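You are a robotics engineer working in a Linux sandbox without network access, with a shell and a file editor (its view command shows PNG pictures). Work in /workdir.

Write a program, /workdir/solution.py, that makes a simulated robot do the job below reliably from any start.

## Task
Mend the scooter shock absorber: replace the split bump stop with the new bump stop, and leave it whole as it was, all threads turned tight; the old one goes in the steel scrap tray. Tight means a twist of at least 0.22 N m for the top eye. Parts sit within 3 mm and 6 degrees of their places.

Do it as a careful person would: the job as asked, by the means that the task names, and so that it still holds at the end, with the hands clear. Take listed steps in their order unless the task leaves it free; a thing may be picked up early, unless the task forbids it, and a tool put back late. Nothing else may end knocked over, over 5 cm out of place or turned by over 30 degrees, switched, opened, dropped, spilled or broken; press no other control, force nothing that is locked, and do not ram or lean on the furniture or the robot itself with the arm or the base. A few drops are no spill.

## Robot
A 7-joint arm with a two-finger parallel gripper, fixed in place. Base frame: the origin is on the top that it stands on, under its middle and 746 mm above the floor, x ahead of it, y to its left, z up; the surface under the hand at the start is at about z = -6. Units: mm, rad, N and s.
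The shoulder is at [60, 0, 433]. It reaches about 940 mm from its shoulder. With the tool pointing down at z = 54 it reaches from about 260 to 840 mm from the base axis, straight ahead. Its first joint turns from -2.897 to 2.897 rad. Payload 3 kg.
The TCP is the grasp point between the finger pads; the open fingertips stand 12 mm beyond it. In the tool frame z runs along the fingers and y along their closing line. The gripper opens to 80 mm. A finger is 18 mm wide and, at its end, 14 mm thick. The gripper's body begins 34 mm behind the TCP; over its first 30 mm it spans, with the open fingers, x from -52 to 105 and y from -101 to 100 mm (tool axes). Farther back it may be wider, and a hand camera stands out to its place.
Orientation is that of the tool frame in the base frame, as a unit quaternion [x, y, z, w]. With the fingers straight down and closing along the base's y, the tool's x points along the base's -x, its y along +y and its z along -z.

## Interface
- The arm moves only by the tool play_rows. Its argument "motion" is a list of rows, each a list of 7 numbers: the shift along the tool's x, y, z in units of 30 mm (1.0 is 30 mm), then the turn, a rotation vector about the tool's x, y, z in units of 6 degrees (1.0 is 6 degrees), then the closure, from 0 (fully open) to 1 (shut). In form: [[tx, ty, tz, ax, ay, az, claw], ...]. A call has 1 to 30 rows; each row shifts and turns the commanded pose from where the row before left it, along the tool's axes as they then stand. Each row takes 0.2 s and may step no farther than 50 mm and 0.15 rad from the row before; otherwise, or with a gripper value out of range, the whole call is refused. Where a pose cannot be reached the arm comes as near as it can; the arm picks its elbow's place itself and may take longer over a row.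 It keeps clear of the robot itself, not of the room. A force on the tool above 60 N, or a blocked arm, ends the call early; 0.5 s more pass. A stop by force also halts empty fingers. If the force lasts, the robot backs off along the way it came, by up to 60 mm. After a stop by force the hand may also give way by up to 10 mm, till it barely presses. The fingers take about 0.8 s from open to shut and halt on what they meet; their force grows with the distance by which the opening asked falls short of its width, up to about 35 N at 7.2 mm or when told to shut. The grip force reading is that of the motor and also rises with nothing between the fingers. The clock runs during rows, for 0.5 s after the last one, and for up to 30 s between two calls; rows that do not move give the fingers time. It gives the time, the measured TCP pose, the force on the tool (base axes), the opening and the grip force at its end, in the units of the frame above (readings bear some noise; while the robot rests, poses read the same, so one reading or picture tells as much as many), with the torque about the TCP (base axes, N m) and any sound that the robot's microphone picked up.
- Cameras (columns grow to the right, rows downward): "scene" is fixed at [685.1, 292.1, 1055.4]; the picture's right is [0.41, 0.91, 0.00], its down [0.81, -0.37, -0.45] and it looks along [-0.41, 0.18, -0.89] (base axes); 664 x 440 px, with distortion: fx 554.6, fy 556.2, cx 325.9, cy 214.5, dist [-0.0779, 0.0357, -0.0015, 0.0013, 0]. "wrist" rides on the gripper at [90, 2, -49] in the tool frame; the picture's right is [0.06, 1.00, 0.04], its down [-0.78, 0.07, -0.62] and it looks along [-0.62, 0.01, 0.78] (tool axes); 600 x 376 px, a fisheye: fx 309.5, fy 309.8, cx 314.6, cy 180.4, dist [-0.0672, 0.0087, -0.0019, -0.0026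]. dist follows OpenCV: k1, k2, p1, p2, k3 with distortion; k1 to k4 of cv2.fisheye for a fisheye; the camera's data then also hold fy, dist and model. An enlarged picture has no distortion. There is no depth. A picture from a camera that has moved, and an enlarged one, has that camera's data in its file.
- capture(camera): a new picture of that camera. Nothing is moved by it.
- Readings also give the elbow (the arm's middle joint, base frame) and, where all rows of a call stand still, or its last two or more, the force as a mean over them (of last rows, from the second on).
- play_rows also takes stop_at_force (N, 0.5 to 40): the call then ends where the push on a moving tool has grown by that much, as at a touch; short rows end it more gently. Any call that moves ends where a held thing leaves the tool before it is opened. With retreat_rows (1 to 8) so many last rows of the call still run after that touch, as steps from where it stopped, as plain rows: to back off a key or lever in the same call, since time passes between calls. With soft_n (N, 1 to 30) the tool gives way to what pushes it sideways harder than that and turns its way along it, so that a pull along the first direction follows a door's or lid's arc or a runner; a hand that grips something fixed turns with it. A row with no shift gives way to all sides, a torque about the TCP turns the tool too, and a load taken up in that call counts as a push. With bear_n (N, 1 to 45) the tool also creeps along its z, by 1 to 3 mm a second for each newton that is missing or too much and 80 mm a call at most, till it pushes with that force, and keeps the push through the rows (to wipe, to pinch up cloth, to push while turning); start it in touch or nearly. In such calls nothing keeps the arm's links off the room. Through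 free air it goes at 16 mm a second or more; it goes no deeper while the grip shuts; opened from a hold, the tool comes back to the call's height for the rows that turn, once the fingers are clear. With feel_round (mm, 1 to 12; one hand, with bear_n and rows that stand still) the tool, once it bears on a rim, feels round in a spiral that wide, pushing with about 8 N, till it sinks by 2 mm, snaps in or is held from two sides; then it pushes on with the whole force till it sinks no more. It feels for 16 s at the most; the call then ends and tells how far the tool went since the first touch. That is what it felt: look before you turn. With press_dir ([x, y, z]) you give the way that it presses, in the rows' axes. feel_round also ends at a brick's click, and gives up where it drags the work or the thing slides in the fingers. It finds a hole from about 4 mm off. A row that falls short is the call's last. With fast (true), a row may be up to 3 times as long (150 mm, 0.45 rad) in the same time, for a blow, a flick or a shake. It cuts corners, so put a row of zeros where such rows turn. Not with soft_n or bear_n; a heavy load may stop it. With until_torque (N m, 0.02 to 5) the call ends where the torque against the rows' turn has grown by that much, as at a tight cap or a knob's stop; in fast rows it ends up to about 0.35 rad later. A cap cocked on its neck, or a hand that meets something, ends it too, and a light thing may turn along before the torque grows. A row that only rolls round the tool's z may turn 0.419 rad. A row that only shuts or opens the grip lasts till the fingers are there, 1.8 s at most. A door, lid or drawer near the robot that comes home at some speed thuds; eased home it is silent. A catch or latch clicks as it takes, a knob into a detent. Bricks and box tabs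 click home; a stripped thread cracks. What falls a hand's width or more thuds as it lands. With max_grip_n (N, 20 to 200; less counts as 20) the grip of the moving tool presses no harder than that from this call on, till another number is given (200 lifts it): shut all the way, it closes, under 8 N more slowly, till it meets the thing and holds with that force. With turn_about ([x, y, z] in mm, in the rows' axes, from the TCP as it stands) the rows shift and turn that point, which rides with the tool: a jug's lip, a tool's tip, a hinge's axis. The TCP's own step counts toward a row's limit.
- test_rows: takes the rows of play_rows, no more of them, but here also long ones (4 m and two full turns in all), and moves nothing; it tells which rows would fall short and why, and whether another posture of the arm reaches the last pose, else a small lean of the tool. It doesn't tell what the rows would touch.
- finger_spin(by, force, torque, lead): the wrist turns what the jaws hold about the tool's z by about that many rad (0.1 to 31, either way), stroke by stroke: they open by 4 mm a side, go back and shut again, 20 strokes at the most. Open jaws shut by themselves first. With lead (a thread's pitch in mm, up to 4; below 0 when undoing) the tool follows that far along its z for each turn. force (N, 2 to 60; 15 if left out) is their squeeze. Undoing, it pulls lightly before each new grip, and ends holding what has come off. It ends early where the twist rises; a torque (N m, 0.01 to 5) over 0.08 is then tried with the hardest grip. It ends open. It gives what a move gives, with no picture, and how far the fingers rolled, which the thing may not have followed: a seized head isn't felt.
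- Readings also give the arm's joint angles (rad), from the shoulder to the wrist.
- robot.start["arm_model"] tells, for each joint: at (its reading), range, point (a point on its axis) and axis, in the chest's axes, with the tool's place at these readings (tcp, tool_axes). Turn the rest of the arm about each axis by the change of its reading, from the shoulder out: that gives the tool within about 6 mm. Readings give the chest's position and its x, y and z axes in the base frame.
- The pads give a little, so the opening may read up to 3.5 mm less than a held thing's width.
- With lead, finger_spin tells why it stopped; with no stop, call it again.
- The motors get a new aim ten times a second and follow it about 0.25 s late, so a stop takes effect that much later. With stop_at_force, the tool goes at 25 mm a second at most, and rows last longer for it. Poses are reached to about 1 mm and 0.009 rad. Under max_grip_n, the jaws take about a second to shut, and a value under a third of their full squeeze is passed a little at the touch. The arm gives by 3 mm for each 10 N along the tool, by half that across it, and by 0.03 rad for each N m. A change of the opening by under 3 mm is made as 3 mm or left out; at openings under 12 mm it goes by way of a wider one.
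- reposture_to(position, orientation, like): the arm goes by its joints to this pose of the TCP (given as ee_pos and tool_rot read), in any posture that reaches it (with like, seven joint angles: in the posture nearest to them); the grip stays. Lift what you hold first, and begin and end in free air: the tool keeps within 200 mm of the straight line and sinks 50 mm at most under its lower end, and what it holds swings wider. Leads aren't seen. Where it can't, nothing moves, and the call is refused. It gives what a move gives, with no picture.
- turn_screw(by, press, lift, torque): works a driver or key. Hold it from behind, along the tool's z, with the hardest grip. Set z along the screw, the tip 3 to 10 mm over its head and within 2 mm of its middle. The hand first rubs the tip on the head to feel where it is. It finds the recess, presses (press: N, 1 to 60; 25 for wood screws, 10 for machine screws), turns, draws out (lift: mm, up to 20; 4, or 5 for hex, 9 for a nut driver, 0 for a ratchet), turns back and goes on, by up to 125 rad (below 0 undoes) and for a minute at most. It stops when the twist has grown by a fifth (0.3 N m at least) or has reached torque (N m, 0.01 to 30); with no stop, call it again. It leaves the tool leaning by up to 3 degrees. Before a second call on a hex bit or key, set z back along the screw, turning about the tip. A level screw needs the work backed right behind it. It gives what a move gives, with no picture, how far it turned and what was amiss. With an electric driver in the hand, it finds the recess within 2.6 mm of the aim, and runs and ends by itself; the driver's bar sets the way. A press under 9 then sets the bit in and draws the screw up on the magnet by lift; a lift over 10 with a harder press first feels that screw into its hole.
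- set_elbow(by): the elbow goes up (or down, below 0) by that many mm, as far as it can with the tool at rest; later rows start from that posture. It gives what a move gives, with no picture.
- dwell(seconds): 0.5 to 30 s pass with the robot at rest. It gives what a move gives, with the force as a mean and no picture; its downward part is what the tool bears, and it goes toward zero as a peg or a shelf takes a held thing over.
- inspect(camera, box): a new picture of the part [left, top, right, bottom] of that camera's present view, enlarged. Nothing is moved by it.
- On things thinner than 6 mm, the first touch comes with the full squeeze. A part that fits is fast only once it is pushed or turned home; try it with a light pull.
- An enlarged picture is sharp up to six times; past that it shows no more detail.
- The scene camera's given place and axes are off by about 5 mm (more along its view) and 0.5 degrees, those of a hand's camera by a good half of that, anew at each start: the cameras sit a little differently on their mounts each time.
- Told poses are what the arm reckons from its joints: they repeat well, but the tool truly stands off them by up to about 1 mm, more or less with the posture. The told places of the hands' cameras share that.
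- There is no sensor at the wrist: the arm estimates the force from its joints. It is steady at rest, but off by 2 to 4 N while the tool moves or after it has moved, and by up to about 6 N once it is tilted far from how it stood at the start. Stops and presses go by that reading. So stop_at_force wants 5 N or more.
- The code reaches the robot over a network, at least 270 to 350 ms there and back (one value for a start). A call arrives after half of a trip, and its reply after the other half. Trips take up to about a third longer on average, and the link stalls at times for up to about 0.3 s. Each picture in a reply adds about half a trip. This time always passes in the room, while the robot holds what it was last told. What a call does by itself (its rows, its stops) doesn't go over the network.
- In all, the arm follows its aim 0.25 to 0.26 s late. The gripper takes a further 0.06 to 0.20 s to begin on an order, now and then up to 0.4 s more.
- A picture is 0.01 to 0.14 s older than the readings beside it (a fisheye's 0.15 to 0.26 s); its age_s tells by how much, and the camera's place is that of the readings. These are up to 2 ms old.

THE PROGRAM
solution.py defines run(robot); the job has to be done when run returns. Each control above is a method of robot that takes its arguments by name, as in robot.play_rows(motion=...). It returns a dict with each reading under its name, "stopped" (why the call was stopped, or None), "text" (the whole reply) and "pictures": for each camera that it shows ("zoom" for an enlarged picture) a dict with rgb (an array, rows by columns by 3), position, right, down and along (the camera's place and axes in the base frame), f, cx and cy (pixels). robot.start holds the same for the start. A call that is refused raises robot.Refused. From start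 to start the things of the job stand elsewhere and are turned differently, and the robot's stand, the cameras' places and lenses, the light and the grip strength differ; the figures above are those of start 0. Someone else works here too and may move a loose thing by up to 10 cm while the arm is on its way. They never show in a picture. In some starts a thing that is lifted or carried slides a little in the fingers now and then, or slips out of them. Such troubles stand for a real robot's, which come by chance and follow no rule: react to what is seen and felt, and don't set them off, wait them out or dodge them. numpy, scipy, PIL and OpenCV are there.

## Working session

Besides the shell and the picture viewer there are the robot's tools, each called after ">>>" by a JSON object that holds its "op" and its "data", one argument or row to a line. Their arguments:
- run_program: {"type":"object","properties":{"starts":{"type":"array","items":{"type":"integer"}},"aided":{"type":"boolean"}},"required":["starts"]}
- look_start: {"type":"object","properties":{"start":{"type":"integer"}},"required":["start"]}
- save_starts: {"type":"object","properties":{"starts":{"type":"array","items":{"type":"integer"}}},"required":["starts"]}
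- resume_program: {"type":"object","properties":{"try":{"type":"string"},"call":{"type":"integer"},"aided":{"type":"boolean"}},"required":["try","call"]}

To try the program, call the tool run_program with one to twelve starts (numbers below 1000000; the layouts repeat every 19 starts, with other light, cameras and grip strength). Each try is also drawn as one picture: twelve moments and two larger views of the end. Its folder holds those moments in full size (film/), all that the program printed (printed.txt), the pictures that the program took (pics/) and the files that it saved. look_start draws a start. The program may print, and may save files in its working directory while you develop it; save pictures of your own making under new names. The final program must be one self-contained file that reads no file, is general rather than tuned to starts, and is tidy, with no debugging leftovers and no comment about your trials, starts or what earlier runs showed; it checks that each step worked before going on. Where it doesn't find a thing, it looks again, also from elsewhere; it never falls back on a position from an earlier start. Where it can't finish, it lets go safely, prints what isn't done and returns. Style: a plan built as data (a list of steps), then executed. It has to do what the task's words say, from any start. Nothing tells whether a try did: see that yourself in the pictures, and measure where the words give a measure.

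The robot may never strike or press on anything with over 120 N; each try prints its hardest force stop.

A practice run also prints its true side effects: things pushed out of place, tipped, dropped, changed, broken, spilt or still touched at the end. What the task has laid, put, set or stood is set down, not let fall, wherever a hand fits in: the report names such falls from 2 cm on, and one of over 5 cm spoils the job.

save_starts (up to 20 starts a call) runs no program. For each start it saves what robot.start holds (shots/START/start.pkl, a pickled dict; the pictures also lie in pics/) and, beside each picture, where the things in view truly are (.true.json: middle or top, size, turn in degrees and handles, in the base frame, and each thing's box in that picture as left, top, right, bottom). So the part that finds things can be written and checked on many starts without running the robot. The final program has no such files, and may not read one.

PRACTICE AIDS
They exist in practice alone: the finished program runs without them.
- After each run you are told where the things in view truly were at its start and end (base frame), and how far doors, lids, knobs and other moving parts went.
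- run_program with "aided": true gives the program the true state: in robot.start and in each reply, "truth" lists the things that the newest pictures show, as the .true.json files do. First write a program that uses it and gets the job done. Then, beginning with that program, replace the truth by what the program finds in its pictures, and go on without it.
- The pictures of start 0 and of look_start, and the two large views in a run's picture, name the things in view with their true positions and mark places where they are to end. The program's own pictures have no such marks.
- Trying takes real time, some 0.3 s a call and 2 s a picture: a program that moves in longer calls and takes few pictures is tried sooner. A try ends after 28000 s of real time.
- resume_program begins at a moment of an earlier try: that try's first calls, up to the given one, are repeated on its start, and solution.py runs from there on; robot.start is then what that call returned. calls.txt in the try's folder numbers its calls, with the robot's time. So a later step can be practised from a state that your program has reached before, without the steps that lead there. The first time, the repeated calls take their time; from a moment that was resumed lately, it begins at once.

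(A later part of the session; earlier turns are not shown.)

```bash
cd /workdir && ls && wc -l src/* && cat dev/build.sh && cat src/arm.py
```

```text
dev
pics
runs
shots
solution.py
src
start0
  208 src/arm.py
  140 src/bench.py
  527 src/mechanic.py
   76 src/things.py
  349 src/vision.py
 1300 total
#!/bin/bash
# build.sh [dev files...]: solution.py = src + extras
cd /workdir; cat src/arm.py src/vision.py src/things.py src/bench.py src/mechanic.py > solution.py
for f in "$@"; do cat dev/$f.py >> solution.py; done
python3 -c "import solution" ; rm -rf __pycache__; wc -l solution.py
"""Replaces the split bump stop of a scooter shock absorber.

The absorber is surveyed with the wrist camera, taken apart down to the bump stop, and built up
again with the new stop. Things are found by fitting simple solids to the edges in the pictures.
PLAN, at the end, lists the steps. Lengths are in mm and angles in rad.
"""
import heapq
from contextlib import suppress
from copy import copy
from dataclasses import dataclass
from functools import cache, cached_property
from itertools import islice, product

import cv2
import numpy as np
from scipy import ndimage
from scipy.spatial.transform import Rotation

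AHEAD, LEFT, UP = np.eye(3)
FINGERTIP = 12.0
PALM = 37.4
FULL_OPENING = 80.0


class Failed(Exception):
    """A step did not work."""


class Slipped(Failed):
    """The held part has left the fingers."""


def unit(v):
    return v / (np.linalg.norm(v, axis=-1, keepdims=True) + 1e-12)


def turn(rotvec):
    return Rotation.from_rotvec(rotvec).as_matrix()


def rotvec(matrix):
    return Rotation.from_matrix(matrix).as_rotvec()


def wrap(angle, middle=0.0, period=2 * np.pi):
    return (angle - middle + period / 2) % period - period / 2 + middle


def heading(angle):
    return np.stack([np.cos(angle), np.sin(angle), np.zeros_like(angle)], axis=-1)


def bearing(vector):
    return np.arctan2(vector[1], vector[0])


def at_height(point, z):
    return np.array([point[0], point[1], z], float)


def apart(one, other):
    """The level distance between points."""
    return np.linalg.norm((one - other)[..., :2], axis=-1)


def hand_rot(yaw, lean=0.0):
    """Fingers down with the camera on the side `yaw`; a lean lifts the camera over them."""
    return turn(UP * yaw) @ np.diag([1.0, -1.0, -1.0]) @ turn(LEFT * lean)


def hand_yaw(rot):
    return np.arctan2(rot[0, 1], -rot[1, 1])


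def lean_for(upward):
    """The hand's lean at which a direction in the tool's axes points up."""
    return np.arctan2(upward[0], -upward[2])


class Arm:
    """Moves the hand to poses in the base frame and keeps track of the commanded pose."""

    MID_TWIST = 0.785
    STILL = (np.zeros(3), np.zeros(3))

    def __init__(self, robot):
        self.robot = robot
        self.reading = robot.start
        self.aim_pos, self.aim_rot = self.pos, self.rot
        self.opening = FULL_OPENING
        self.holding = False
        self.shoulder = np.add(robot.start["arm_model"]["point"][0], robot.start["chest position"])

    @property
    def pos(self):
        return np.array(self.reading["ee_pos"], float)

    @property
    def rot(self):
        return Rotation.from_quat(self.reading["tool_rot"]).as_matrix()

    @property
    def width(self):
        return self.reading["width"]

    @property
    def torque(self):
        """The torque on the hand about the upright."""
        return self.reading["ft_torque"][2]

    def rest_yaw(self, point):
        """The yaw at which the camera is on the robot's side of the hand."""
        return bearing(point - self.shoulder) + np.pi

    def twist(self, point, yaw):
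        """How far the wrist is turned from its rest, within the range of the last joint."""
        return wrap(yaw - self.rest_yaw(point), self.MID_TWIST)

    def rows(self, steps):
        claw = 1.0 - self.opening / FULL_OPENING
        return [np.r_[shift / 30.0, spin / np.radians(6.0), claw].tolist() for shift, spin in steps]

    def steps(self, poses, speed, spin, rest):
        """Steps of (shift, turn) through (position, rotation) poses; long ones swing round the shoulder."""
        steps, pos, rot = [], self.aim_pos, self.aim_rot
        for goal in poses:
            ends = []
            for end_pos, end_rot in ((pos, rot), goal):
                yaw, lean, swing = hand_yaw(end_rot), lean_for(end_rot[2]), self.rest_yaw(end_pos)
                yaw = swing + self.twist(end_pos, yaw)
                swing *= apart(pos, goal[0]) > 250.0
                ends.append(np.r_[turn(-UP * swing) @ (end_pos - self.shoulder), swing,
                                  yaw, lean, rotvec(hand_rot(yaw, lean).T @ end_rot)])
            way = ends[1] - ends[0]
            length = np.linalg.norm([*way[:3], way[3] * max(np.linalg.norm(end[:2]) for end in ends)])
            count = int(np.ceil(max(length / speed, np.linalg.norm(way[4:]) / spin) - 1e-6))
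            for state in np.linspace(*ends, count + 1)[1:]:
                next_pos = self.shoulder + turn(UP * state[3]) @ state[:3]
                next_rot = hand_rot(*state[4:6]) @ turn(state[6:])
                steps.append((rot.T @ (next_pos - pos), rotvec(rot.T @ next_rot)))
                pos, rot = next_pos, next_rot
            steps += [self.STILL] * (rest if count else 0)
        return steps or [self.STILL]

    def play(self, steps, **options):
        """Plays steps; returns why they were stopped, or None."""
        for first in range(0, len(steps), 30):
            batch = steps[first:first + 30]
            self.reading = self.robot.play_rows(motion=self.rows(batch), **options)
            path = [(self.aim_pos, self.aim_rot)]
            for shift, spin in batch:
                pos, rot = path[-1]
                path += [(pos + rot @ shift * part, rot @ turn(spin * part)) for part in np.linspace(0.05, 1, 20)]
            stopped, text, pos, rot = self.reading["stopped"], self.reading["text"], self.pos, self.rot
            if "out of reach" in text:
                stopped = stopped or "out of reach"
            if "measured one" in text or "out of reach" in text or "bear_n" in options:
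                self.aim_pos, self.aim_rot = pos, rot
            elif stopped:
                self.aim_pos, self.aim_rot = min(path, key=lambda pose: np.hypot(
                    np.linalg.norm(pose[0] - pos), 100 * np.linalg.norm(pose[1] - rot)))
            else:
                self.aim_pos, self.aim_rot = path[-1]
            if self.holding and (self.width < 6.0 or "left the tool" in text):
                self.holding = False
                raise Slipped("the part slipped out of the fingers")
            if stopped:
                return stopped
        return None

    def move(self, *poses, speed=35.0, spin=0.14, rest=1, **options):
        return self.play(self.steps(poses, speed, spin, rest), **options)

    def reaches(self, *poses):
        ways = (self.steps(poses, 35.0 * coarse, 0.14 * coarse, 0) for coarse in np.arange(1.0, 9.0, 0.25))
        rows = self.rows(next(steps for steps in ways if len(steps) <= 30))
        return "every row is in reach" in self.robot.test_rows(motion=rows)["text"]

    def shift(self, by, **options):
        return self.move((self.aim_pos + by, self.aim_rot), **options)

    def sink(self, z, force, speed=3.0):
        """Goes straight down to a height; tells whether something was touched on the way."""
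        return bool(self.shift(UP * (z - self.pos[2]), speed=speed, stop_at_force=force))

    def close_in(self, pos, rot):
        """Comes down on a pose in short stages, making up for what the arm's friction leaves over."""
        shift, spin = np.zeros(3), np.zeros(3)
        for gap in (10.0, 5.0, 0.0):
            if self.move((pos + UP * gap + shift, turn(spin) @ rot), speed=5.0, stop_at_force=10):
                raise Failed("the hand met something on its way down")
            shift += pos + UP * gap - self.pos
            spin += rotvec(rot @ self.rot.T)

    def roll(self, angle, sink=0.0, spin=0.4, **options):
        """Turns about the fingers' axis, clockwise as seen from the wrist."""
        count = max(1, int(np.ceil(abs(angle) / spin)))
        return self.play([(UP * sink * (i == 0), UP * angle / count) for i in range(count)], **options)

    def jaws(self, *openings, **options):
        """Sets the jaws to one opening after the other."""
        self.holding, rows = False, []
        for opening in openings:
            self.opening = min(opening, FULL_OPENING)
            rows += self.rows([self.STILL])
        self.reading = self.robot.play_rows(motion=rows, **options)
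        if self.reading["stopped"]:
            self.aim_pos, self.aim_rot = self.pos, self.rot
```

```bash
cd /workdir && cat src/vision.py src/things.py
```

```text
BLUE = ((220, 310), (5, 60))
RED = ((-15, 52), (22, 120))
BROWN = ((15, 85), (6, 45))
YELLOW = ((62, 115), (20, 120))
GREY = ((0, 360), (0, 10))


class View:
    """A picture with its camera; `mount` corrects the camera's place and turn in its own axes."""

    def __init__(self, picture, mount=np.zeros(6)):
        axes = np.column_stack([picture["right"], picture["down"], picture["along"]])
        self.axes = Rotation.from_matrix(axes).as_matrix()
        self.position = picture["position"] + self.axes @ mount[:3]
        self.axes = self.axes @ turn(mount[3:])
        self.focal = np.array([picture["f"], picture.get("fy", picture["f"])])
        self.centre = np.array([picture["cx"], picture["cy"]])
        self.lens, self.dist = picture.get("model"), picture.get("dist")
        self.size = np.array(picture["rgb"].shape[1::-1])
        lab = cv2.cvtColor(np.asarray(picture["rgb"], np.float32) / 255.0, cv2.COLOR_RGB2Lab)
        self.lab = cv2.GaussianBlur(lab, (0, 0), 0.8)
        greys = self.lab[(np.linalg.norm(self.lab[..., 1:], axis=2) < 17) & (self.lab[..., 0] > 30)]
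        if len(greys):
            cast = np.median(greys, axis=0)
            unclipped = np.clip((100.0 - self.lab[..., :1]) / 5.0, 0.0, 1.0)
            self.lab[..., 1:] -= cast[1:] * unclipped * (self.lab[..., :1] + 16) / (cast[0] + 16)

    def coloured(self, colour):
        """The pixels whose hue and chroma lie in a colour's ranges."""
        (first, last), (least, most) = colour
        chroma, hue = cv2.cartToPolar(self.lab[..., 1].copy(), self.lab[..., 2].copy(), angleInDegrees=True)
        return ((hue - first) % 360 <= last - first) & (chroma >= least) & (chroma < most)

    @cached_property
    def bare(self):
        """The pixels of the bare table: the largest smooth grey patch."""
        light = cv2.GaussianBlur(self.lab[..., 0], (0, 0), 0.8)
        smooth = (np.hypot(*np.gradient(light)) < 1.5) & (light > 15) & self.coloured(GREY)
        patches, _ = ndimage.label(ndimage.binary_opening(smooth, iterations=2))
        return patches == np.bincount(patches.ravel(), minlength=2)[1:].argmax() + 1

    def local(self, points):
        return (points - self.position) @ self.axes

    def pixels(self, local):
        """Pixels of points given in the camera's axes."""
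        flat, depth = local[..., :2], local[..., 2:]
        side = np.linalg.norm(flat, axis=-1, keepdims=True) + 1e-9
        if self.lens == "fisheye":
            angle = np.arctan2(side, depth)
            bend = np.polyval([*self.dist[::-1], 1.0], np.minimum(angle, 1.2) ** 2)
            return self.centre + self.focal * flat / side * angle * bend
        flat = flat / np.maximum(depth, 0.2 * side)
        if self.dist is not None:
            k1, k2, p1, p2, k3 = self.dist
            r2 = np.minimum((flat ** 2).sum(axis=-1, keepdims=True), 1.2)
            skew = np.array([p2, p1])
            flat = flat * (np.polyval([k3, k2, k1, 1.0], r2) + 2 * (flat @ skew)[..., None]) + r2 * skew
        return self.centre + self.focal * flat

    def project(self, points):
        return self.pixels(self.local(points))

    def ray(self, pixel):
        """The direction in the room that a pixel shows."""
        slope = (pixel - self.centre) / self.focal
        for _ in range(12):
            angle = np.linalg.norm(slope) + 1e-9
            ray = np.r_[slope, angle / np.tan(angle) if self.lens == "fisheye" else 1.0]
            slope = slope + (pixel - self.pixels(ray)) / self.focal
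        return self.axes @ unit(ray)

    def shows(self, pixels, margin=3.0):
        inside = np.all((pixels > margin) & (pixels < self.size - 1 - margin), axis=-1)
        if self.lens == "fisheye":
            inside &= np.linalg.norm(pixels - self.centre, axis=-1) < 0.97 * self.focal[0] - margin
        return inside

    def density(self, point):
        """Pixels to the millimetre at a point."""
        across = unit(np.cross(point - self.position, self.axes[:, 1]))
        return float(np.linalg.norm(self.project(point + across) - self.project(point)))

    def read(self, image, points):
        """Values of a map of this picture at points in the room; NaN where they are out of view."""
        pixels = self.project(points)
        col, row = np.moveaxis(np.clip(np.rint(pixels), 0, self.size - 1).astype(int), -1, 0)
        values = image[row, col].astype(float)
        values[~self.shows(pixels)] = np.nan
        return values

    def covered(self, bodies):
        """The pixels that bodies take up."""
        mask = np.zeros(self.size[::-1], np.uint8)
        for body in bodies:
            for solid in body.solids:
                local = self.local(body.place(solid.points))
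                local = local[local[:, 2] > 5.0]
                if len(local):
                    cv2.fillConvexPoly(mask, cv2.convexHull(np.rint(self.pixels(local)).astype(np.int32)), 1)
        return mask > 0


class Solid:
    """A convex prism or cone: its faces, and samples of the edges that a picture may show."""

    def __init__(self, radius, bottom, top, sides=48, flare=1.0, stretch=1.0, bore=None, sunk=0.0, flanks=True):
        spokes = heading((np.arange(sides) + 0.5) * 2 * np.pi / sides) * [1.0, stretch, 1.0]
        low = spokes * radius + UP * bottom
        high = spokes * radius * flare + UP * top
        walls = unit(np.cross(np.roll(low, -1, axis=0) - low, high - low))
        rims = [(low, -UP, walls), (high, UP, walls)]
        if bore:
            rims += [(spokes * bore + UP * (bottom + sunk), -UP, -UP), (spokes * bore + UP * (top - sunk), UP, UP)]
        rounded = sides > 8
        lines = [(rim, np.roll(rim, -1, axis=0), one, other, 0.0, 1 if rounded else 40 // sides)
                 for rim, one, other in rims]
        if flanks:
            count = int(np.clip(6 * (top - bottom) / radius, 1, 16))
            lines.append((low, high, walls, np.roll(walls, 1, axis=0), float(rounded), count))
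        edges = np.concatenate([
            np.stack(np.broadcast_arrays(start + (end - start) * (i + 0.5) / count, unit(end - start),
                                         one, other, smooth), axis=1)
            for start, end, one, other, smooth, count in lines for i in range(count)])
        self.points, self.tangents, self.faces = edges[:, 0], edges[:, 1], edges[:, 2:4]
        self.smooth = edges[:, 4, 0] > 0
        self.normals = np.vstack([walls, -UP, UP])
        self.offsets = np.r_[(walls * low).sum(axis=1), -bottom, top]

    def moved(self, shift, rot=np.eye(3)):
        solid = copy(self)
        solid.points, solid.tangents = self.points @ rot.T + shift, self.tangents @ rot.T
        solid.faces, solid.normals = self.faces @ rot.T, self.normals @ rot.T
        solid.offsets = self.offsets + solid.normals @ shift
        return solid

    def facing(self, eye):
        front = np.einsum("nfk,nk->nf", self.faces, eye - self.points) > 0
        return np.where(self.smooth, front[:, 0] != front[:, 1], front.any(axis=1))

    def hides(self, points, eye, margin):
        """Whether the sight lines from the points to the eye pass through this solid."""
        rate = unit(eye - points) @ self.normals.T + 1e-9
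        reach = (self.offsets + margin - points @ self.normals.T) / rate
        enter = np.where(rate < 0, reach, 0.0).max(axis=1)
        return enter + 0.5 < np.where(rate > 0, reach, np.inf).min(axis=1)


def block(length, breadth, bottom, top, at=np.zeros(3), **shape):
    return Solid(length / np.sqrt(2.0), bottom, top, sides=4, stretch=breadth / length, **shape).moved(at)


class Body:
    """Solids at a place, with a turn and a size."""

    def __init__(self, solids, pos, rot=np.eye(3), scale=1.0):
        self.solids, self.pos, self.rot, self.scale = solids, np.array(pos, float), rot, scale

    @property
    def axis(self):
        return self.rot[:, 2]

    @cached_property
    def hull(self):
        return self.place(np.vstack([solid.points for solid in self.solids]))

    @property
    def middle(self):
        return (self.hull.min(axis=0) + self.hull.max(axis=0)) / 2

    @property
    def bottom(self):
        return self.hull[:, 2].min()

    @property
    def top(self):
        return self.hull[:, 2].max()

    def place(self, points):
        return self.pos + self.scale * np.asarray(points) @ self.rot.T

    def own(self, points):
        return (points - self.pos) @ np.linalg.inv(self.rot).T / self.scale

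    def moved(self, shift=np.zeros(3), rot=np.eye(3), about=np.zeros(3)):
        return Body(self.solids, about + rot @ (self.pos - about) + shift, rot @ self.rot, self.scale)

    def depth(self, points):
        """About how deep points lie inside the body; negative outside."""
        own = self.own(points)
        return self.scale * np.max([(s.offsets - own @ s.normals.T).min(axis=-1) for s in self.solids], axis=0)

    def gap(self, other):
        return -max(self.depth(other.hull).max(), other.depth(self.hull).max())

    def hides(self, points, eye, margin=1.0):
        return np.any([solid.hides(self.own(points), self.own(eye), margin) for solid in self.solids], axis=0)

    def outline(self, eye, screens=()):
        """Edge samples and their directions, in the body's own axes, that are seen from `eye`."""
        points, tangents = [], []
        for solid in self.solids:
            seen = np.flatnonzero(solid.facing(self.own(eye)))
            for other in self.solids:
                if other is not solid:
                    seen = seen[~other.hides(solid.points[seen], self.own(eye), -0.05)]
            for screen in screens:
                seen = seen[~screen.hides(self.place(solid.points[seen]), eye)]
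            points.append(solid.points[seen])
            tangents.append(solid.tangents[seen])
        return np.vstack(points), np.vstack(tangents)


def drawn(view, body, screens=()):
    """A body's visible edge samples with their pixels and their normals in the picture."""
    points, tangents = body.outline(view.position, screens)
    pixels = view.project(body.place(points))
    along = unit(view.project(body.place(points + 0.05 * tangents)) - pixels)
    return points, pixels, along[:, ::-1] * [1.0, -1.0]


def nearest_edges(view, pixels, normals, reach):
    """For each pixel, the offset of the likeliest edge along its normal and how distinct that is."""
    offsets = np.arange(-np.ceil(reach) - 2, np.ceil(reach) + 3)
    along = normals[:, ::-1] * [1.0, -1.0]
    profile = 0.0
    for aside in (-3.0, -1.5, 0.0, 1.5, 3.0):
        grid = (pixels + along * aside)[:, None] + normals[:, None] * offsets[:, None]
        profile = profile + cv2.remap(view.lab, grid.astype(np.float32), None, cv2.INTER_LINEAR,
                                      borderMode=cv2.BORDER_REPLICATE) / 5.0
    slope = np.linalg.norm(profile[:, 2:] - profile[:, :-2], axis=2) / 2.0
    before, here, after = slope[:, :-2], slope[:, 1:-1], slope[:, 2:]
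    distinct = np.where((here >= before) & (here > after), here ** 2 / (here ** 2 + 1.0), 0.0)
    best = (np.arange(len(pixels)), (distinct * np.exp(-(offsets[2:-2] / reach) ** 2)).argmax(axis=1))
    fraction = (after - before)[best] / np.maximum(2 * (2 * here - before - after)[best], 1e-6)
    return offsets[2:-2][best[1]] + np.clip(fraction, -0.5, 0.5), distinct[best]


def support(view, body, screens=(), tolerance=0.5):
    """The share of a body's edges that the picture shows where they should be."""
    _, pixels, normals = drawn(view, body, screens)
    shown = view.shows(pixels)
    if shown.sum() < max(12, 0.4 * len(shown)):
        return 0.0
    reach = max(1.5, tolerance * view.density(body.middle))
    offset, distinct = nearest_edges(view, pixels[shown], normals[shown], reach)
    return float(np.mean((np.abs(offset) < reach) * np.clip(2 * distinct - 0.4, 0, 1)))


def snap(views, body, spread, slack=1.0, frame=np.eye(3), screens=()):
    """Pulls a body's edges onto those of the pictures.

    `spread` tells how far its shift and turn (in the axes `frame`), its size and the camera's
    mount may be off. Returns the fitted body and the change of the mount.
    """
    spread = np.r_[spread, np.zeros(13 - len(spread))]
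    free = np.flatnonzero(spread)
    change = np.zeros(13)

    def changed(by):
        return Body(body.solids, body.pos + frame @ by[:3], turn(frame @ by[3:6]) @ body.rot,
                    body.scale * (1 + by[6]))

    def seen(view, points, by):
        return view.pixels((view.local(changed(by).place(points)) - by[7:10]) @ turn(by[10:]))

    for reach in slack * np.array([2.0, 1.5, 1.0, 0.6, 0.4, 0.4]):
        rows, wants = [np.eye(len(free))], [-change[free] / spread[free]]
        for view in views:
            points, pixels, normals = drawn(view, changed(change), screens)
            shown = view.shows(pixels)
            if not shown.any():
                continue
            points, normals = points[shown], normals[shown]
            pixels = seen(view, points, change)
            span = max(2.0, reach * view.density(body.middle))
            offset, distinct = nearest_edges(view, pixels, normals, span)
            weight = np.sqrt(distinct / (1 + (2 * offset / span) ** 2)) / span
            slopes = [((seen(view, points, change + 0.01 * spread * np.eye(13)[i]) - pixels) * normals).sum(axis=1)
                      for i in free]
            rows.append(100 * np.column_stack(slopes) * weight[:, None])
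            wants.append(offset * weight)
        change[free] += spread[free] * np.linalg.lstsq(np.vstack(rows), np.concatenate(wants), rcond=None)[0]
    return changed(change), change[7:]


def slide(view, guesses, radius, cell=0.8, screens=()):
    """Slides each guessed body's outline over the picture; returns the scores and where the middles end."""
    density = view.density(guesses[0].middle)
    zoom = min(1.0, 1.0 / (cell * density))
    lab = cv2.resize(view.lab, None, fx=zoom, fy=zoom, interpolation=cv2.INTER_AREA)
    gx, gy = (cv2.Sobel(lab, cv2.CV_32F, *order, scale=0.125) for order in ((1, 0), (0, 1)))
    slopes = [np.linalg.norm(gx * np.cos(a) + gy * np.sin(a), axis=2) for a in np.arange(12) * np.pi / 12]
    span = int(radius * density * zoom) + 1
    maps = []
    for i, slope in enumerate(slopes):
        edge = np.maximum(slope - 2 * slopes[i - 6] - 0.3, 0.0).astype(np.float32)
        maps.append(np.pad(cv2.GaussianBlur(edge / (edge + 1.5), (0, 0), 0.7), span))
    scores, middles = [], []
    for body in guesses:
        _, pixels, normals = drawn(view, body, screens)
        shown = view.shows(pixels, 1.0 / zoom)
        bins = np.rint(bearing(normals.T) * 12 / np.pi).astype(int) % 12
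        score = np.zeros((2 * span + 1, 2 * span + 1), np.float32)
        for (col, row), i in zip(((pixels[shown] + 0.5) * zoom).astype(int), bins[shown]):
            score += maps[i][row:row + 2 * span + 1, col:col + 2 * span + 1]
        best = np.array(np.unravel_index(score.argmax(), score.shape))[::-1]
        scores.append(score.max() / max(shown.sum(), 0.7 * len(shown), 30))
        middles.append(view.project(body.middle) + (best - span) / zoom)
    return np.array(scores), np.array(middles)


def tint(view, body, colour, screens=()):
    """The share of a body's picture that has this colour."""
    core = body.middle + 0.88 * (body.hull - body.middle)
    for screen in screens:
        core = core[~screen.hides(core, view.position)]
    values = view.read(view.coloured(colour), core)
    return np.sum(values == 1) / max(np.isfinite(values).sum(), 1)


def recognise(view, thing, guesses, radius, spread, screens, frame=np.eye(3)):
    """The thing's body as the picture shows it within `radius` of one of the guesses, or None."""
    scores, middles = slide(view, guesses, radius, 0.8 * thing.slack, screens)
    ways = frame * spread[:3]
    best, best_support = None, thing.least_support
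    for i in np.argsort(-scores)[:5]:
        body = guesses[i]
        for _ in range(3):
            pixel = view.project(body.middle)
            slopes = 100 * (view.project(body.middle + 0.01 * ways.T) - pixel).T
            body = body.moved(ways @ np.linalg.lstsq(slopes, middles[i] - pixel, rcond=None)[0])
        body, _ = snap([view], body, spread, thing.slack, frame, screens)
        share = support(view, body, screens, 0.5 * thing.slack)
        if share > best_support and tint(view, body, thing.colour, screens) > 0.55:
            best, best_support = body, share
    return best


def triangulate(views, guesses, radius, screens=()):
    """The guess that fits all the views best, moved to where their sight lines meet."""
    slides = [slide(view, guesses, radius, 1.2, screens) for view in views]
    best = np.sum([scores for scores, _ in slides], axis=0).argmax()
    rays = [view.ray(middles[best]) for view, (_, middles) in zip(views, slides)]
    across = [np.eye(3) - np.outer(ray, ray) for ray in rays]
    middle = np.linalg.solve(sum(across), sum(a @ view.position for a, view in zip(across, views)))
    return guesses[best].moved(middle - guesses[best].middle)


@dataclass(frozen=True, eq=False)
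class Thing:
    """A loose thing at its nominal size, with its foot at the origin."""

    name: str
    colour: tuple
    solids: list
    height: float
    width: float = 0.0
    waist: float = 0.0          # the height at which it is gripped
    seat: float = 0.0           # the height of its foot in the absorber
    squeeze: float = 30.0
    reversible: bool = True     # alike at both ends
    other_rests: tuple = ()     # turns that lay it on its other faces
    soft: bool = False          # squashed by the grip
    slack: float = 1.0          # how roughly its shape is known
    least_support: float = 0.55     # the share of its edges that a picture must show


ON_SIDE = turn(LEFT * np.pi / 2)
ON_FACE = turn(AHEAD * np.pi / 2)
STOP_CORE = Solid(11.2, 0.0, 18.0, bore=5.45, sunk=1.1, flanks=False)

EYE = Thing("top eye", YELLOW,
            [Solid(12.4, 0.0, 14.7, sides=6), Solid(14.95, -9.1, 9.1).moved(UP * 31.7, ON_FACE),
             Solid(8.3, -10.0, 10.0, flanks=False).moved(UP * 31.7, ON_FACE)],
            47.0, width=20.0, waist=31.7, seat=157.0, squeeze=200.0, reversible=False,
            other_rests=(turn(AHEAD * 1.62), turn(LEFT * 1.44)))
PLATE = Thing("top plate", GREY, [Solid(24.0, 0.1, 8.6), Solid(5.5, 0.0, 11.2, flanks=False)],
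              11.5, width=48.0, waist=4.5, seat=145.5, reversible=False,
              other_rests=(ON_SIDE, turn(LEFT * np.pi)), least_support=0.72)
SPRING = Thing("coil spring", RED, [Solid(21.9, 0.1, 76.0, bore=16.85)],
               76.0, width=44.0, waist=62.0, seat=69.5, other_rests=(ON_SIDE,))
SLEEVE = Thing("dust sleeve", GREY, [Solid(16.0, 0.6, 67.4), Solid(13.9, 0.1, 67.9, flanks=False)],
               68.0, width=32.0, waist=56.0, seat=69.5, squeeze=20.0, other_rests=(ON_SIDE,), least_support=0.65)
RING = Thing("steel stop ring", GREY, [Solid(12.2, 0.5, 9.5), Solid(6.7, 0.0, 10.0, flanks=False)],
             10.0, width=24.0, waist=5.0, seat=123.0, other_rests=(ON_SIDE,), least_support=0.72)
OLD_STOP = Thing("split bump stop", BROWN, [STOP_CORE, Solid(12.2, 1.4, 16.6)],
                 18.0, width=24.0, waist=13.0, seat=105.0, squeeze=20.0, other_rests=(ON_SIDE,), soft=True)
NEW_STOP = Thing("new bump stop", YELLOW,
                 [STOP_CORE, Solid(12.2, 1.4, 5.0), Solid(12.2, 7.6, 10.4), Solid(12.2, 13.0, 16.6)],
                 18.0, width=24.0, waist=13.0, seat=105.0, squeeze=20.0, other_rests=(ON_SIDE,), soft=True)
TRAY = Thing("scrap tray", GREY, [block(112.0, 86.0, 0.0, 23.0, flare=1.1, flanks=False)], 23.0,
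             slack=2.5, least_support=0.62)
STACK = (OLD_STOP, RING, SLEEVE, SPRING, PLATE, EYE)

ROD_TIP = 172.8
PITCH = 1.3
TIGHTENING_TORQUE = 0.5     # N m: the 0.22 asked for, plus what the arm's own friction may add to the reading
BASE_SOLIDS = [block(79.9, 70.1, 1.9, 4.5, flanks=False), block(124.1, 23.9, 1.6, 1.9, flanks=False)]
STRUT_SOLIDS = [block(125.0, 24.0, 0.0, 8.0), block(80.0, 70.0, 0.0, 7.0), block(46.0, 48.0, 0.0, 45.0),
                Solid(26.0, 45.0, 60.0), Solid(22.5, 60.0, 69.5), Solid(11.8, 69.5, 105.0)]
ROD_SOLIDS = [Solid(5.2, 105.0, ROD_TIP, sides=12)]
TRAY_WALLS = [wall for side in (-1, 1) for wall in (block(128.0, 10.0, 0.0, 24.0, at=LEFT * 45.0 * side),
                                                    block(10.0, 100.0, 0.0, 24.0, at=AHEAD * 59.0 * side))]
LEAFLET_SLOPE = 0.95
LEAFLET_SOLIDS = [block(480.0, 360.0, -120.0, 0.0, at=LEFT * 180.0)]
STAND = Body([block(420.0, 400.0, -20.0, 105.0)], [-50.0, 0.0, 0.0])


@cache
def finger_solids(opening):
    return [solid for side in (-LEFT, LEFT) for solid in (
        block(18.0, 14.0, -8.0, FINGERTIP, at=side * (opening / 2 + 7.0)),
        block(22.0, 26.0, -PALM, -8.0, at=side * (opening / 2 + 15.0)))]


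def hand_solids(lens):
    """The gripper's body, its camera and the wrist, in the tool's axes."""
    return [block(34.0, 202.0, -70.0, -PALM), block(52.0, 202.0, -105.0, -70.0),
            block(28.0, 34.0, -82.0, -44.0, at=-AHEAD * 38.0),
            block(40.0, 32.0, -20.0, 20.0, at=lens + [7.0, 0.0, -10.0]),
            block(80.0, 24.0, -88.0, -68.0, at=AHEAD * 55.0),
            Solid(52.0, -160.0, -105.0, sides=8), Solid(125.0, -290.0, -160.0, sides=8)]
```

```bash
cd /workdir && cat src/bench.py; cat dev/hooks.py dev/logger.py dev/show.sh
```

```text
CELL = 4.0
YAWS = np.arange(24) * np.pi / 12


def level_grid(middle, reach):
    steps = np.arange(-reach, reach + 1.0, CELL)
    return middle + steps[:, None, None] * AHEAD + steps[:, None] * LEFT


def spot_absorber(views):
    """Where the views show a blue base under a red spring under a golden eye, or None."""
    cells = level_grid(np.zeros(3), 900.0).reshape(-1, 3)
    ring = heading(YAWS[::2])
    marks = ((BLUE, ring * 30.0), (RED, np.vstack([ring * 17.0 + UP * z for z in (60.0, 85.0, 110.0)])),
             (YELLOW, np.vstack([ring * 7.0 + UP * z for z in (170.0, 185.0)])))
    cells = cells[np.any([view.read(view.coloured(YELLOW), cells + UP * 180.0) == 1 for view in views], axis=0)]
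    score = np.zeros(len(cells))
    for view in views:
        shares = [np.mean(view.read(view.coloured(colour), cells[:, None] + points) == 1, axis=1)
                  for colour, points in marks]
        score += np.cbrt(np.prod(shares, axis=0))
    return cells[score > 0.9 * score.max()].mean(axis=0) if np.any(score > 0.35) else None


def measure_absorber(pictures, rough):
    """Fits the whole absorber to pictures from all round it; returns its base, its eye and the camera's mount."""
    views = [View(picture) for picture in pictures]
    column = [Body([Solid(28.0, 45.0, 160.0)], rough.pos, rough.rot, rough.scale)]
    base = triangulate(views, [rough], 14.0, column)
    eye = triangulate(views, [Body(EYE.solids, base.place(UP * EYE.seat * size), turn(UP * yaw), base.scale * size)
                              for yaw in YAWS / 2 for size in (0.96, 1.0, 1.04)], 16.0)
    whole = Body(BASE_SOLIDS, at_height(eye.pos, base.pos[2]), base.rot, (eye.pos[2] - base.pos[2]) / EYE.seat)
    eye, mount = Body(EYE.solids, eye.pos, eye.rot, whole.scale), np.zeros(6)
    spread = [3.0, 3.0, 6.0, 0.002, 0.002, 0.03, 0.03, 3.0, 3.0, 4.0, 0.005, 0.005, 0.005]
    for slack in (2.5, 1.0):
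        on_top = eye.moved(-whole.pos).moved(rot=whole.rot.T)
        solids = (BASE_SOLIDS + [PLATE.solids[0].moved(UP * PLATE.seat)]
                  + [solid.moved(UP * on_top.pos[2] / whole.scale, on_top.rot) for solid in EYE.solids])
        column = [Body([Solid(25.0, 45.0, 60.0), Solid(22.0, 60.0, PLATE.seat)], whole.pos, whole.rot, whole.scale)]
        whole, change = snap(views, Body(solids, whole.pos, whole.rot, whole.scale), spread, slack, screens=column)
        mount += change
        views = [View(picture, mount) for picture in pictures]
        eye, _ = snap(views, Body(EYE.solids, whole.place(UP * EYE.seat), eye.rot, whole.scale), [0, 0, 1, 0, 0, 0.1])
    if np.mean([support(view, eye) for view in views]) < 0.6:
        raise Failed("the absorber could not be measured")
    return Body(BASE_SOLIDS, whole.pos, whole.rot, whole.scale), eye, mount


class Bench:
    """What is known of the table and of the things on it."""

    def __init__(self, base, eye, views):
        self.base, self.level, self.scale = base, base.pos[2], base.scale
        self.tip = base.place(UP * ROD_TIP)
        self.strut = Body(STRUT_SOLIDS, base.pos, base.rot, base.scale)
        self.rod = Body(ROD_SOLIDS, base.pos, base.rot, base.scale)
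        self.things = {part: self.seated(part) for part in STACK} | {EYE: eye}
        self.cells = level_grid(base.pos, 560.0)
        self.free = np.any([view.read(view.bare, self.cells) == 1 for view in views], axis=0)
        self.table = ndimage.binary_fill_holes(ndimage.binary_closing(self.free, iterations=15))
        self.leaflet = self.find_leaflet(views)

    def find_leaflet(self, views):
        """The sloping board that faces the absorber: paper with bare table before it and at its ends."""
        paper = np.any([view.read(view.coloured(GREY) & (view.lab[..., 0] > np.median(view.lab[view.bare, 0])),
                                  self.cells) == 1 for view in views], axis=0) & ~self.free
        found = []
        for yaw in np.radians(np.arange(0.0, 360.0, 2.0)):
            along, back, _ = np.moveaxis(level_grid(np.zeros(3), 300.0) @ turn(UP * yaw), -1, 0)
            along, behind = np.abs(along), (back > 0) & (back < 60)
            zones = ((paper, behind & (along < 205)), (self.free, behind & (along > 225) & (along < 270)),
                     (self.free, (back <= 0) & (back > -30) & (along < 205)))
            face, ends, front = (cv2.filter2D(np.float32(mask), -1, zone / zone.sum(), borderType=cv2.BORDER_CONSTANT)
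                                 for mask, zone in zones)
            absorber = (self.base.pos - self.cells) @ turn(UP * yaw)
            faces_it = (np.abs(absorber[..., 0]) < 180.0) & (np.abs(absorber[..., 1] + 170.0) < 110.0)
            score = face * front * np.abs(ends) ** 0.08 * faces_it
            found.append((score.max(), yaw, score.argmax()))
        score, yaw, cell = max(found)
        if score < 0.4:
            raise Failed("the leaflet was not seen")
        return Body(LEAFLET_SOLIDS, self.cells.reshape(-1, 3)[cell], turn(UP * yaw) @ turn(AHEAD * LEAFLET_SLOPE))

    def seated(self, part):
        return Body(part.solids, self.base.place(UP * part.seat), self.base.rot, self.scale)

    def on_rod(self, body):
        return apart(body.middle, self.tip) < 15.0 and body.bottom > self.level + 50.0

    def is_seated(self, part):
        body = self.things[part]
        return self.on_rod(body) and body.axis[2] > 0.996 and body.pos[2] < self.seated(part).pos[2] + 2.2

    def in_tray(self, part):
        return self.things[TRAY].depth(self.things[part].middle) > 0.0

    def summit(self):
        return max([self.tip[2]] + [body.top for body in self.things.values()])

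    def obstacles(self, but=None, absorber=True):
        bodies = [Body(TRAY_WALLS, body.pos, body.rot, body.scale) if thing is TRAY else body
                  for thing, body in self.things.items() if thing is not but and (absorber or not self.on_rod(body))]
        return bodies + [self.leaflet, STAND] + [self.strut, self.rod] * absorber

    def rests(self, thing, point):
        """The ways in which a thing can lie on the table at a point."""
        bodies = []
        for rest in (np.eye(3), *thing.other_rests):
            all_round = thing not in (EYE, TRAY) and abs(rest[2, 2]) > 0.9
            for yaw in YAWS[:1] if all_round else YAWS / 2 if thing.reversible else YAWS:
                body = Body(thing.solids, point, turn(UP * yaw) @ rest, 1.0 if thing is TRAY else self.scale)
                sunk = body.pos[2] if rest[2, 2] > 0.9 else body.bottom
                bodies.append(body.moved(at_height(point - body.middle, self.level - sunk)))
        return bodies

    def strangers(self, view, thing, hand):
        """Where a wide view shows something unknown that could be the thing, the likeliest first."""
        known = view.covered(self.obstacles(but=thing) + [hand])
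        shown = view.coloured(thing.colour) & ~view.bare & ~ndimage.binary_dilation(known, iterations=2)
        size = 110.0 if thing is TRAY else np.sqrt(thing.width * max(thing.width, thing.height))
        patches = view.read(shown, self.cells + UP * min(size, thing.height) / 2) == 1
        patches = ndimage.binary_fill_holes(patches & self.table)
        share = ndimage.gaussian_filter(np.float32(patches), 0.4 * size / CELL)
        peaks = (share == ndimage.maximum_filter(share, 9)) & (share > 0.25)
        return self.cells[peaks][np.argsort(-share[peaks])]

    def parking_spots(self, shoulder):
        """Free spots within easy reach, the nearest to the absorber first."""
        good = (ndimage.distance_transform_edt(self.free) * CELL > 55.0) & (apart(self.cells, self.tip) > 145.0)
        good &= ndimage.distance_transform_edt(self.table) * CELL > 75.0
        good &= np.abs(apart(self.cells, shoulder) - 530.0) < 190.0
        spots = self.cells[good]
        for thing, body in self.things.items():
            spots = spots[apart(spots, body.middle) > {TRAY: 125.0, NEW_STOP: 125.0}.get(thing, 92.0)]
        while len(spots):
            spot = spots[apart(spots, self.tip).argmin()]
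            spots = spots[apart(spots, spot) > 40.0]
            yield spot


# ---- dev hooks
import traceback as _tb
_TN = {'scrap tray': 'steel scrap tray'}
_L = [None]; _stat = {}
def _f(a, n=1): return str(np.round(np.asarray(a, float), n).tolist()).replace(', ', ',')
_recognise = recognise
def recognise(view, thing, guesses, radius, spread, screens, frame=np.eye(3)):
    b = _recognise(view, thing, guesses, radius, spread, screens, frame); slack = thing.slack; colour = thing.colour
    _stat['sup'] = None if b is None else (round(support(view, b, screens, 0.5 * slack), 2), round(float(tint(view, b, colour, screens)), 2))
    return b
def _tell(tag, thing, b):
    t = _L[0].fresh.get(_TN.get(thing.name, thing.name))
    ts = 'unseen' if t is None else f"true {_f(t['centre'],0)} yaw {t['yaw']:.0f} tilt {t['tilt']}".replace('.0', '')
    if b is None: _L[0].note(tag, thing.name, 'NONE', ts); return
    c = b.place(UP * thing.height / 2)
    _L[0].note(tag, thing.name, 'err', _f(c - t['centre']) if t else _f(c), f"yaw {np.degrees(bearing(b.rot[:, 0])):.1f} tilt {np.degrees(np.arccos(np.clip(b.axis[2], -1, 1))):.1f}", _stat.get('sup'), ts)
    _pickle.dump(dict(n=_L[0].n, tag=tag, thing=thing.name, pos=b.pos, rot=b.rot, scale=b.scale), open('fits.pk', 'ab'))
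def _wrap(name, after=None, before=None):
    fn = getattr(Mechanic, name)
    def call(self, *a, **k):
        if before: before(self, *a, **k)
        try: r = fn(self, *a, **k)
        except Failed as e:
            if not getattr(e, 'told', 0): _L[0].note('FAILED in', name, e); e.told = 1
            raise
        if after: after(self, r, *a, **k)
        return r
    setattr(Mechanic, name, call)
def _asked(m, tag, thing, extra):
    _pickle.dump(dict(n=_L[0].n + 1, tag=tag, thing=thing.name, extra=extra), open('asks.pk', 'ab'))
_wrap('find_on_table', lambda m, r, th, p: _tell('TABLE', th, r), lambda m, th, p: _asked(m, 'TABLE', th, p))
_wrap('find_on_rod', lambda m, r, th, u: _tell('ROD' + ('' if r is None else _f(r.pos - m.bench.seated(th).pos)), th, r), lambda m, th, u: _asked(m, 'ROD', th, u))
def _h0(m): _stat['held'] = m.held; _asked(m, 'HAND', m.part, (m.held.pos, m.held.rot))
_wrap('find_in_hand', lambda m, r: _tell('HAND' + _f(m.held.pos - _stat['held'].pos) + _f(np.degrees(lean_for(m.held.axis) - lean_for(_stat['held'].axis))), m.part, m.held.moved(m.arm.pos, m.arm.rot)), _h0)
_wrap('choose', lambda m, r, o, ob: _L[0].note('CHOSE', _f(r[0]), 'twist', _f(m.arm.twist(r[0], hand_yaw(r[1])), 2), 'lean', _f(lean_for(r[1][2]), 2), 'open', round(r[2]), 'room', round(min(m.hand(*r[:3]).gap(b) for b in ob))))
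for _n in ('take', 'lift', 'park', 'put_on_rod', 'unscrew', 'screw_home', 'take_stock', 'recover', 'let_go'):
    _wrap(_n, None, lambda m, *a, _n=_n, **k: _L[0].note('>', _n, *[getattr(x, 'name', x) for x in a]))
_wrap('screw_home', lambda m, r: _L[0].note('BORNE', m.arm.torque, 'yaw', round(np.degrees(hand_yaw(m.arm.rot)), 1)))
def _plain(b): return (b.pos, b.rot, b.scale)
def _step(title, fn):
    def call(m, *a):
        _L[0].note('STEP', title, 'call', _L[0].n, 'free_run', m.free_run)
        if m.bench:
            B = m.bench
            _pickle.dump(dict(title=title, mount=m.mount, base=_plain(B.base), leaflet=_plain(B.leaflet), free=np.packbits(B.free), table=np.packbits(B.table), things={t.name: _plain(b) for t, b in B.things.items()}, free_run=m.free_run, aim=(m.arm.aim_pos, m.arm.aim_rot, m.arm.opening)), open(f'state{_L[0].n:03d}.pk', 'wb'))
        try: fn(m, *a)
        except Failed as e:
            _L[0].note('STEPFAIL', title, e); raise
        if fn.__name__ == 'survey':
            T = _L[0].truth; B = m.bench
            _L[0].note('SURVEY tip', _f(B.tip), 'level', _f(B.level), 'scale', _f(B.scale, 4), 'yaw', _f(np.degrees(bearing(B.base.rot[:, 0]))), 'tilt', _f(B.base.axis[:2], 4), 'mount', _f(m.mount, 3))
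            if 'top plate' in T:
                tb = T['new bump stop']['foot_top_z'][0]; p = T['top plate']
                _L[0].note('SURVEY err xy', _f((B.tip - p['centre'])[:2]), 'level', _f(B.level - tb), 'plate', _f(B.seated(PLATE).place(UP * 5.75)[2] - np.mean(p['foot_top_z'])), 'yaw', p['yaw'], 'leaflet', _f(B.leaflet.own(np.array(T['leaflet']['centre'])), 0), round(np.degrees(bearing(B.leaflet.rot[:, 0]))) - T['leaflet']['yaw'])
    return call
PLAN = [(t, _step(t, f), *p) for t, f, *p in PLAN]
_run = run
def run(robot):
    _L[0] = Logged(robot)
    _pickle.dump({k: v for k, v in robot.start.items()}, open('start.pk', 'wb'))
    try: _run(_L[0])
    except Exception:
        _L[0].note('CRASH', _tb.format_exc()); print(_tb.format_exc()[-700:])


import pickle as _pickle


class Logged:
    """dev only: wraps the robot, logs calls and keeps pictures with the poses."""
    SKIP = ('time', 'ee_pos', 'tool_rot', 'contact_force', 'ft_torque', 'width', 'grip_force', 'joint angles',
            'elbow', 'chest', 'joints allow', 'taken', 'mean force', 'stops so far')

    def __init__(self, robot):
        self._r = robot; self.start = robot.start; self.Refused = robot.Refused
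        self.n = 0; self.last = robot.start; self.log = open('log.txt', 'w')
        self.truth = {t['name']: t for t in robot.start.get('truth', [])}

    def note(self, *a):
        print('   #', *a, file=self.log, flush=True)

    def __getattr__(self, name):
        def call(**kw):
            r = getattr(self._r, name)(**kw)
            self.n += 1
            extra = ' | '.join(l for l in r['text'].split('\n') if not l.startswith(self.SKIP))
            extra = extra.replace("the force on the tool changed by as much as was asked; the commanded pose now lies on the row's line, as far along as the tool got", 'touch')
            ks = ' '.join(f'{k}={v}' if k != 'motion' else f'[{len(v)}]' for k, v in kw.items())
            if 'ee_pos' in r:
                self.last = r
                R = Rotation.from_quat(r['tool_rot']).as_matrix()
                print(f"{self.n} {'' if name == 'play_rows' else name}{ks} t={r['time']:.0f} p={r['ee_pos']} y={np.degrees(hand_yaw(R)):.1f} tl={np.degrees(np.arccos(min(1,-R[2,2]))):.1f} F={r['contact_force']} Tz={r['ft_torque'][2]} w={r['width']} g={r['grip_force']:.0f} {extra}".replace(', ', ','), file=self.log, flush=True)
            elif name not in ('capture', 'inspect'):
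                print(self.n, name, ks, extra, file=self.log, flush=True)
            if r.get('pictures'):
                self.fresh = {t['name']: t for t in r.get('truth', [])}; self.truth.update(self.fresh)
                for cam, pic in r['pictures'].items():
                    pic = dict(pic, rgb=cv2.imencode('.png', pic['rgb'])[1])
                    print(self.n, 'pic', kw.get('camera'), cam, file=self.log, flush=True)
                    _pickle.dump(dict(pic=pic, camera=kw.get('camera'), kind=cam, truth=r.get('truth'), pos=self.last['ee_pos'], quat=self.last['tool_rot'], width=self.last['width'], q=self.last['joint angles']), open(f'c{self.n:03d}.pkl', 'wb'))
            return r
        return call
#!/bin/bash
# show.sh RUN PATTERN LINES [nth]: log from nth match on, compact
f=/workdir/runs/$1/log.txt; n=$(grep -n -- "$2" $f | sed -n "${4:-1}p" | cut -d: -f1)
tail -n +$n $f | grep -v " pic \|every row" | sed 's/; the commanded.*//; s/ t=[0-9]*//; s/ g=[0-9]* */ /; s/stop_at_force/saf/; s/stopped in row/@/; s/^   //; s/ Tz=/ T/' | cut -c1-${W:-150} | head -$3
```

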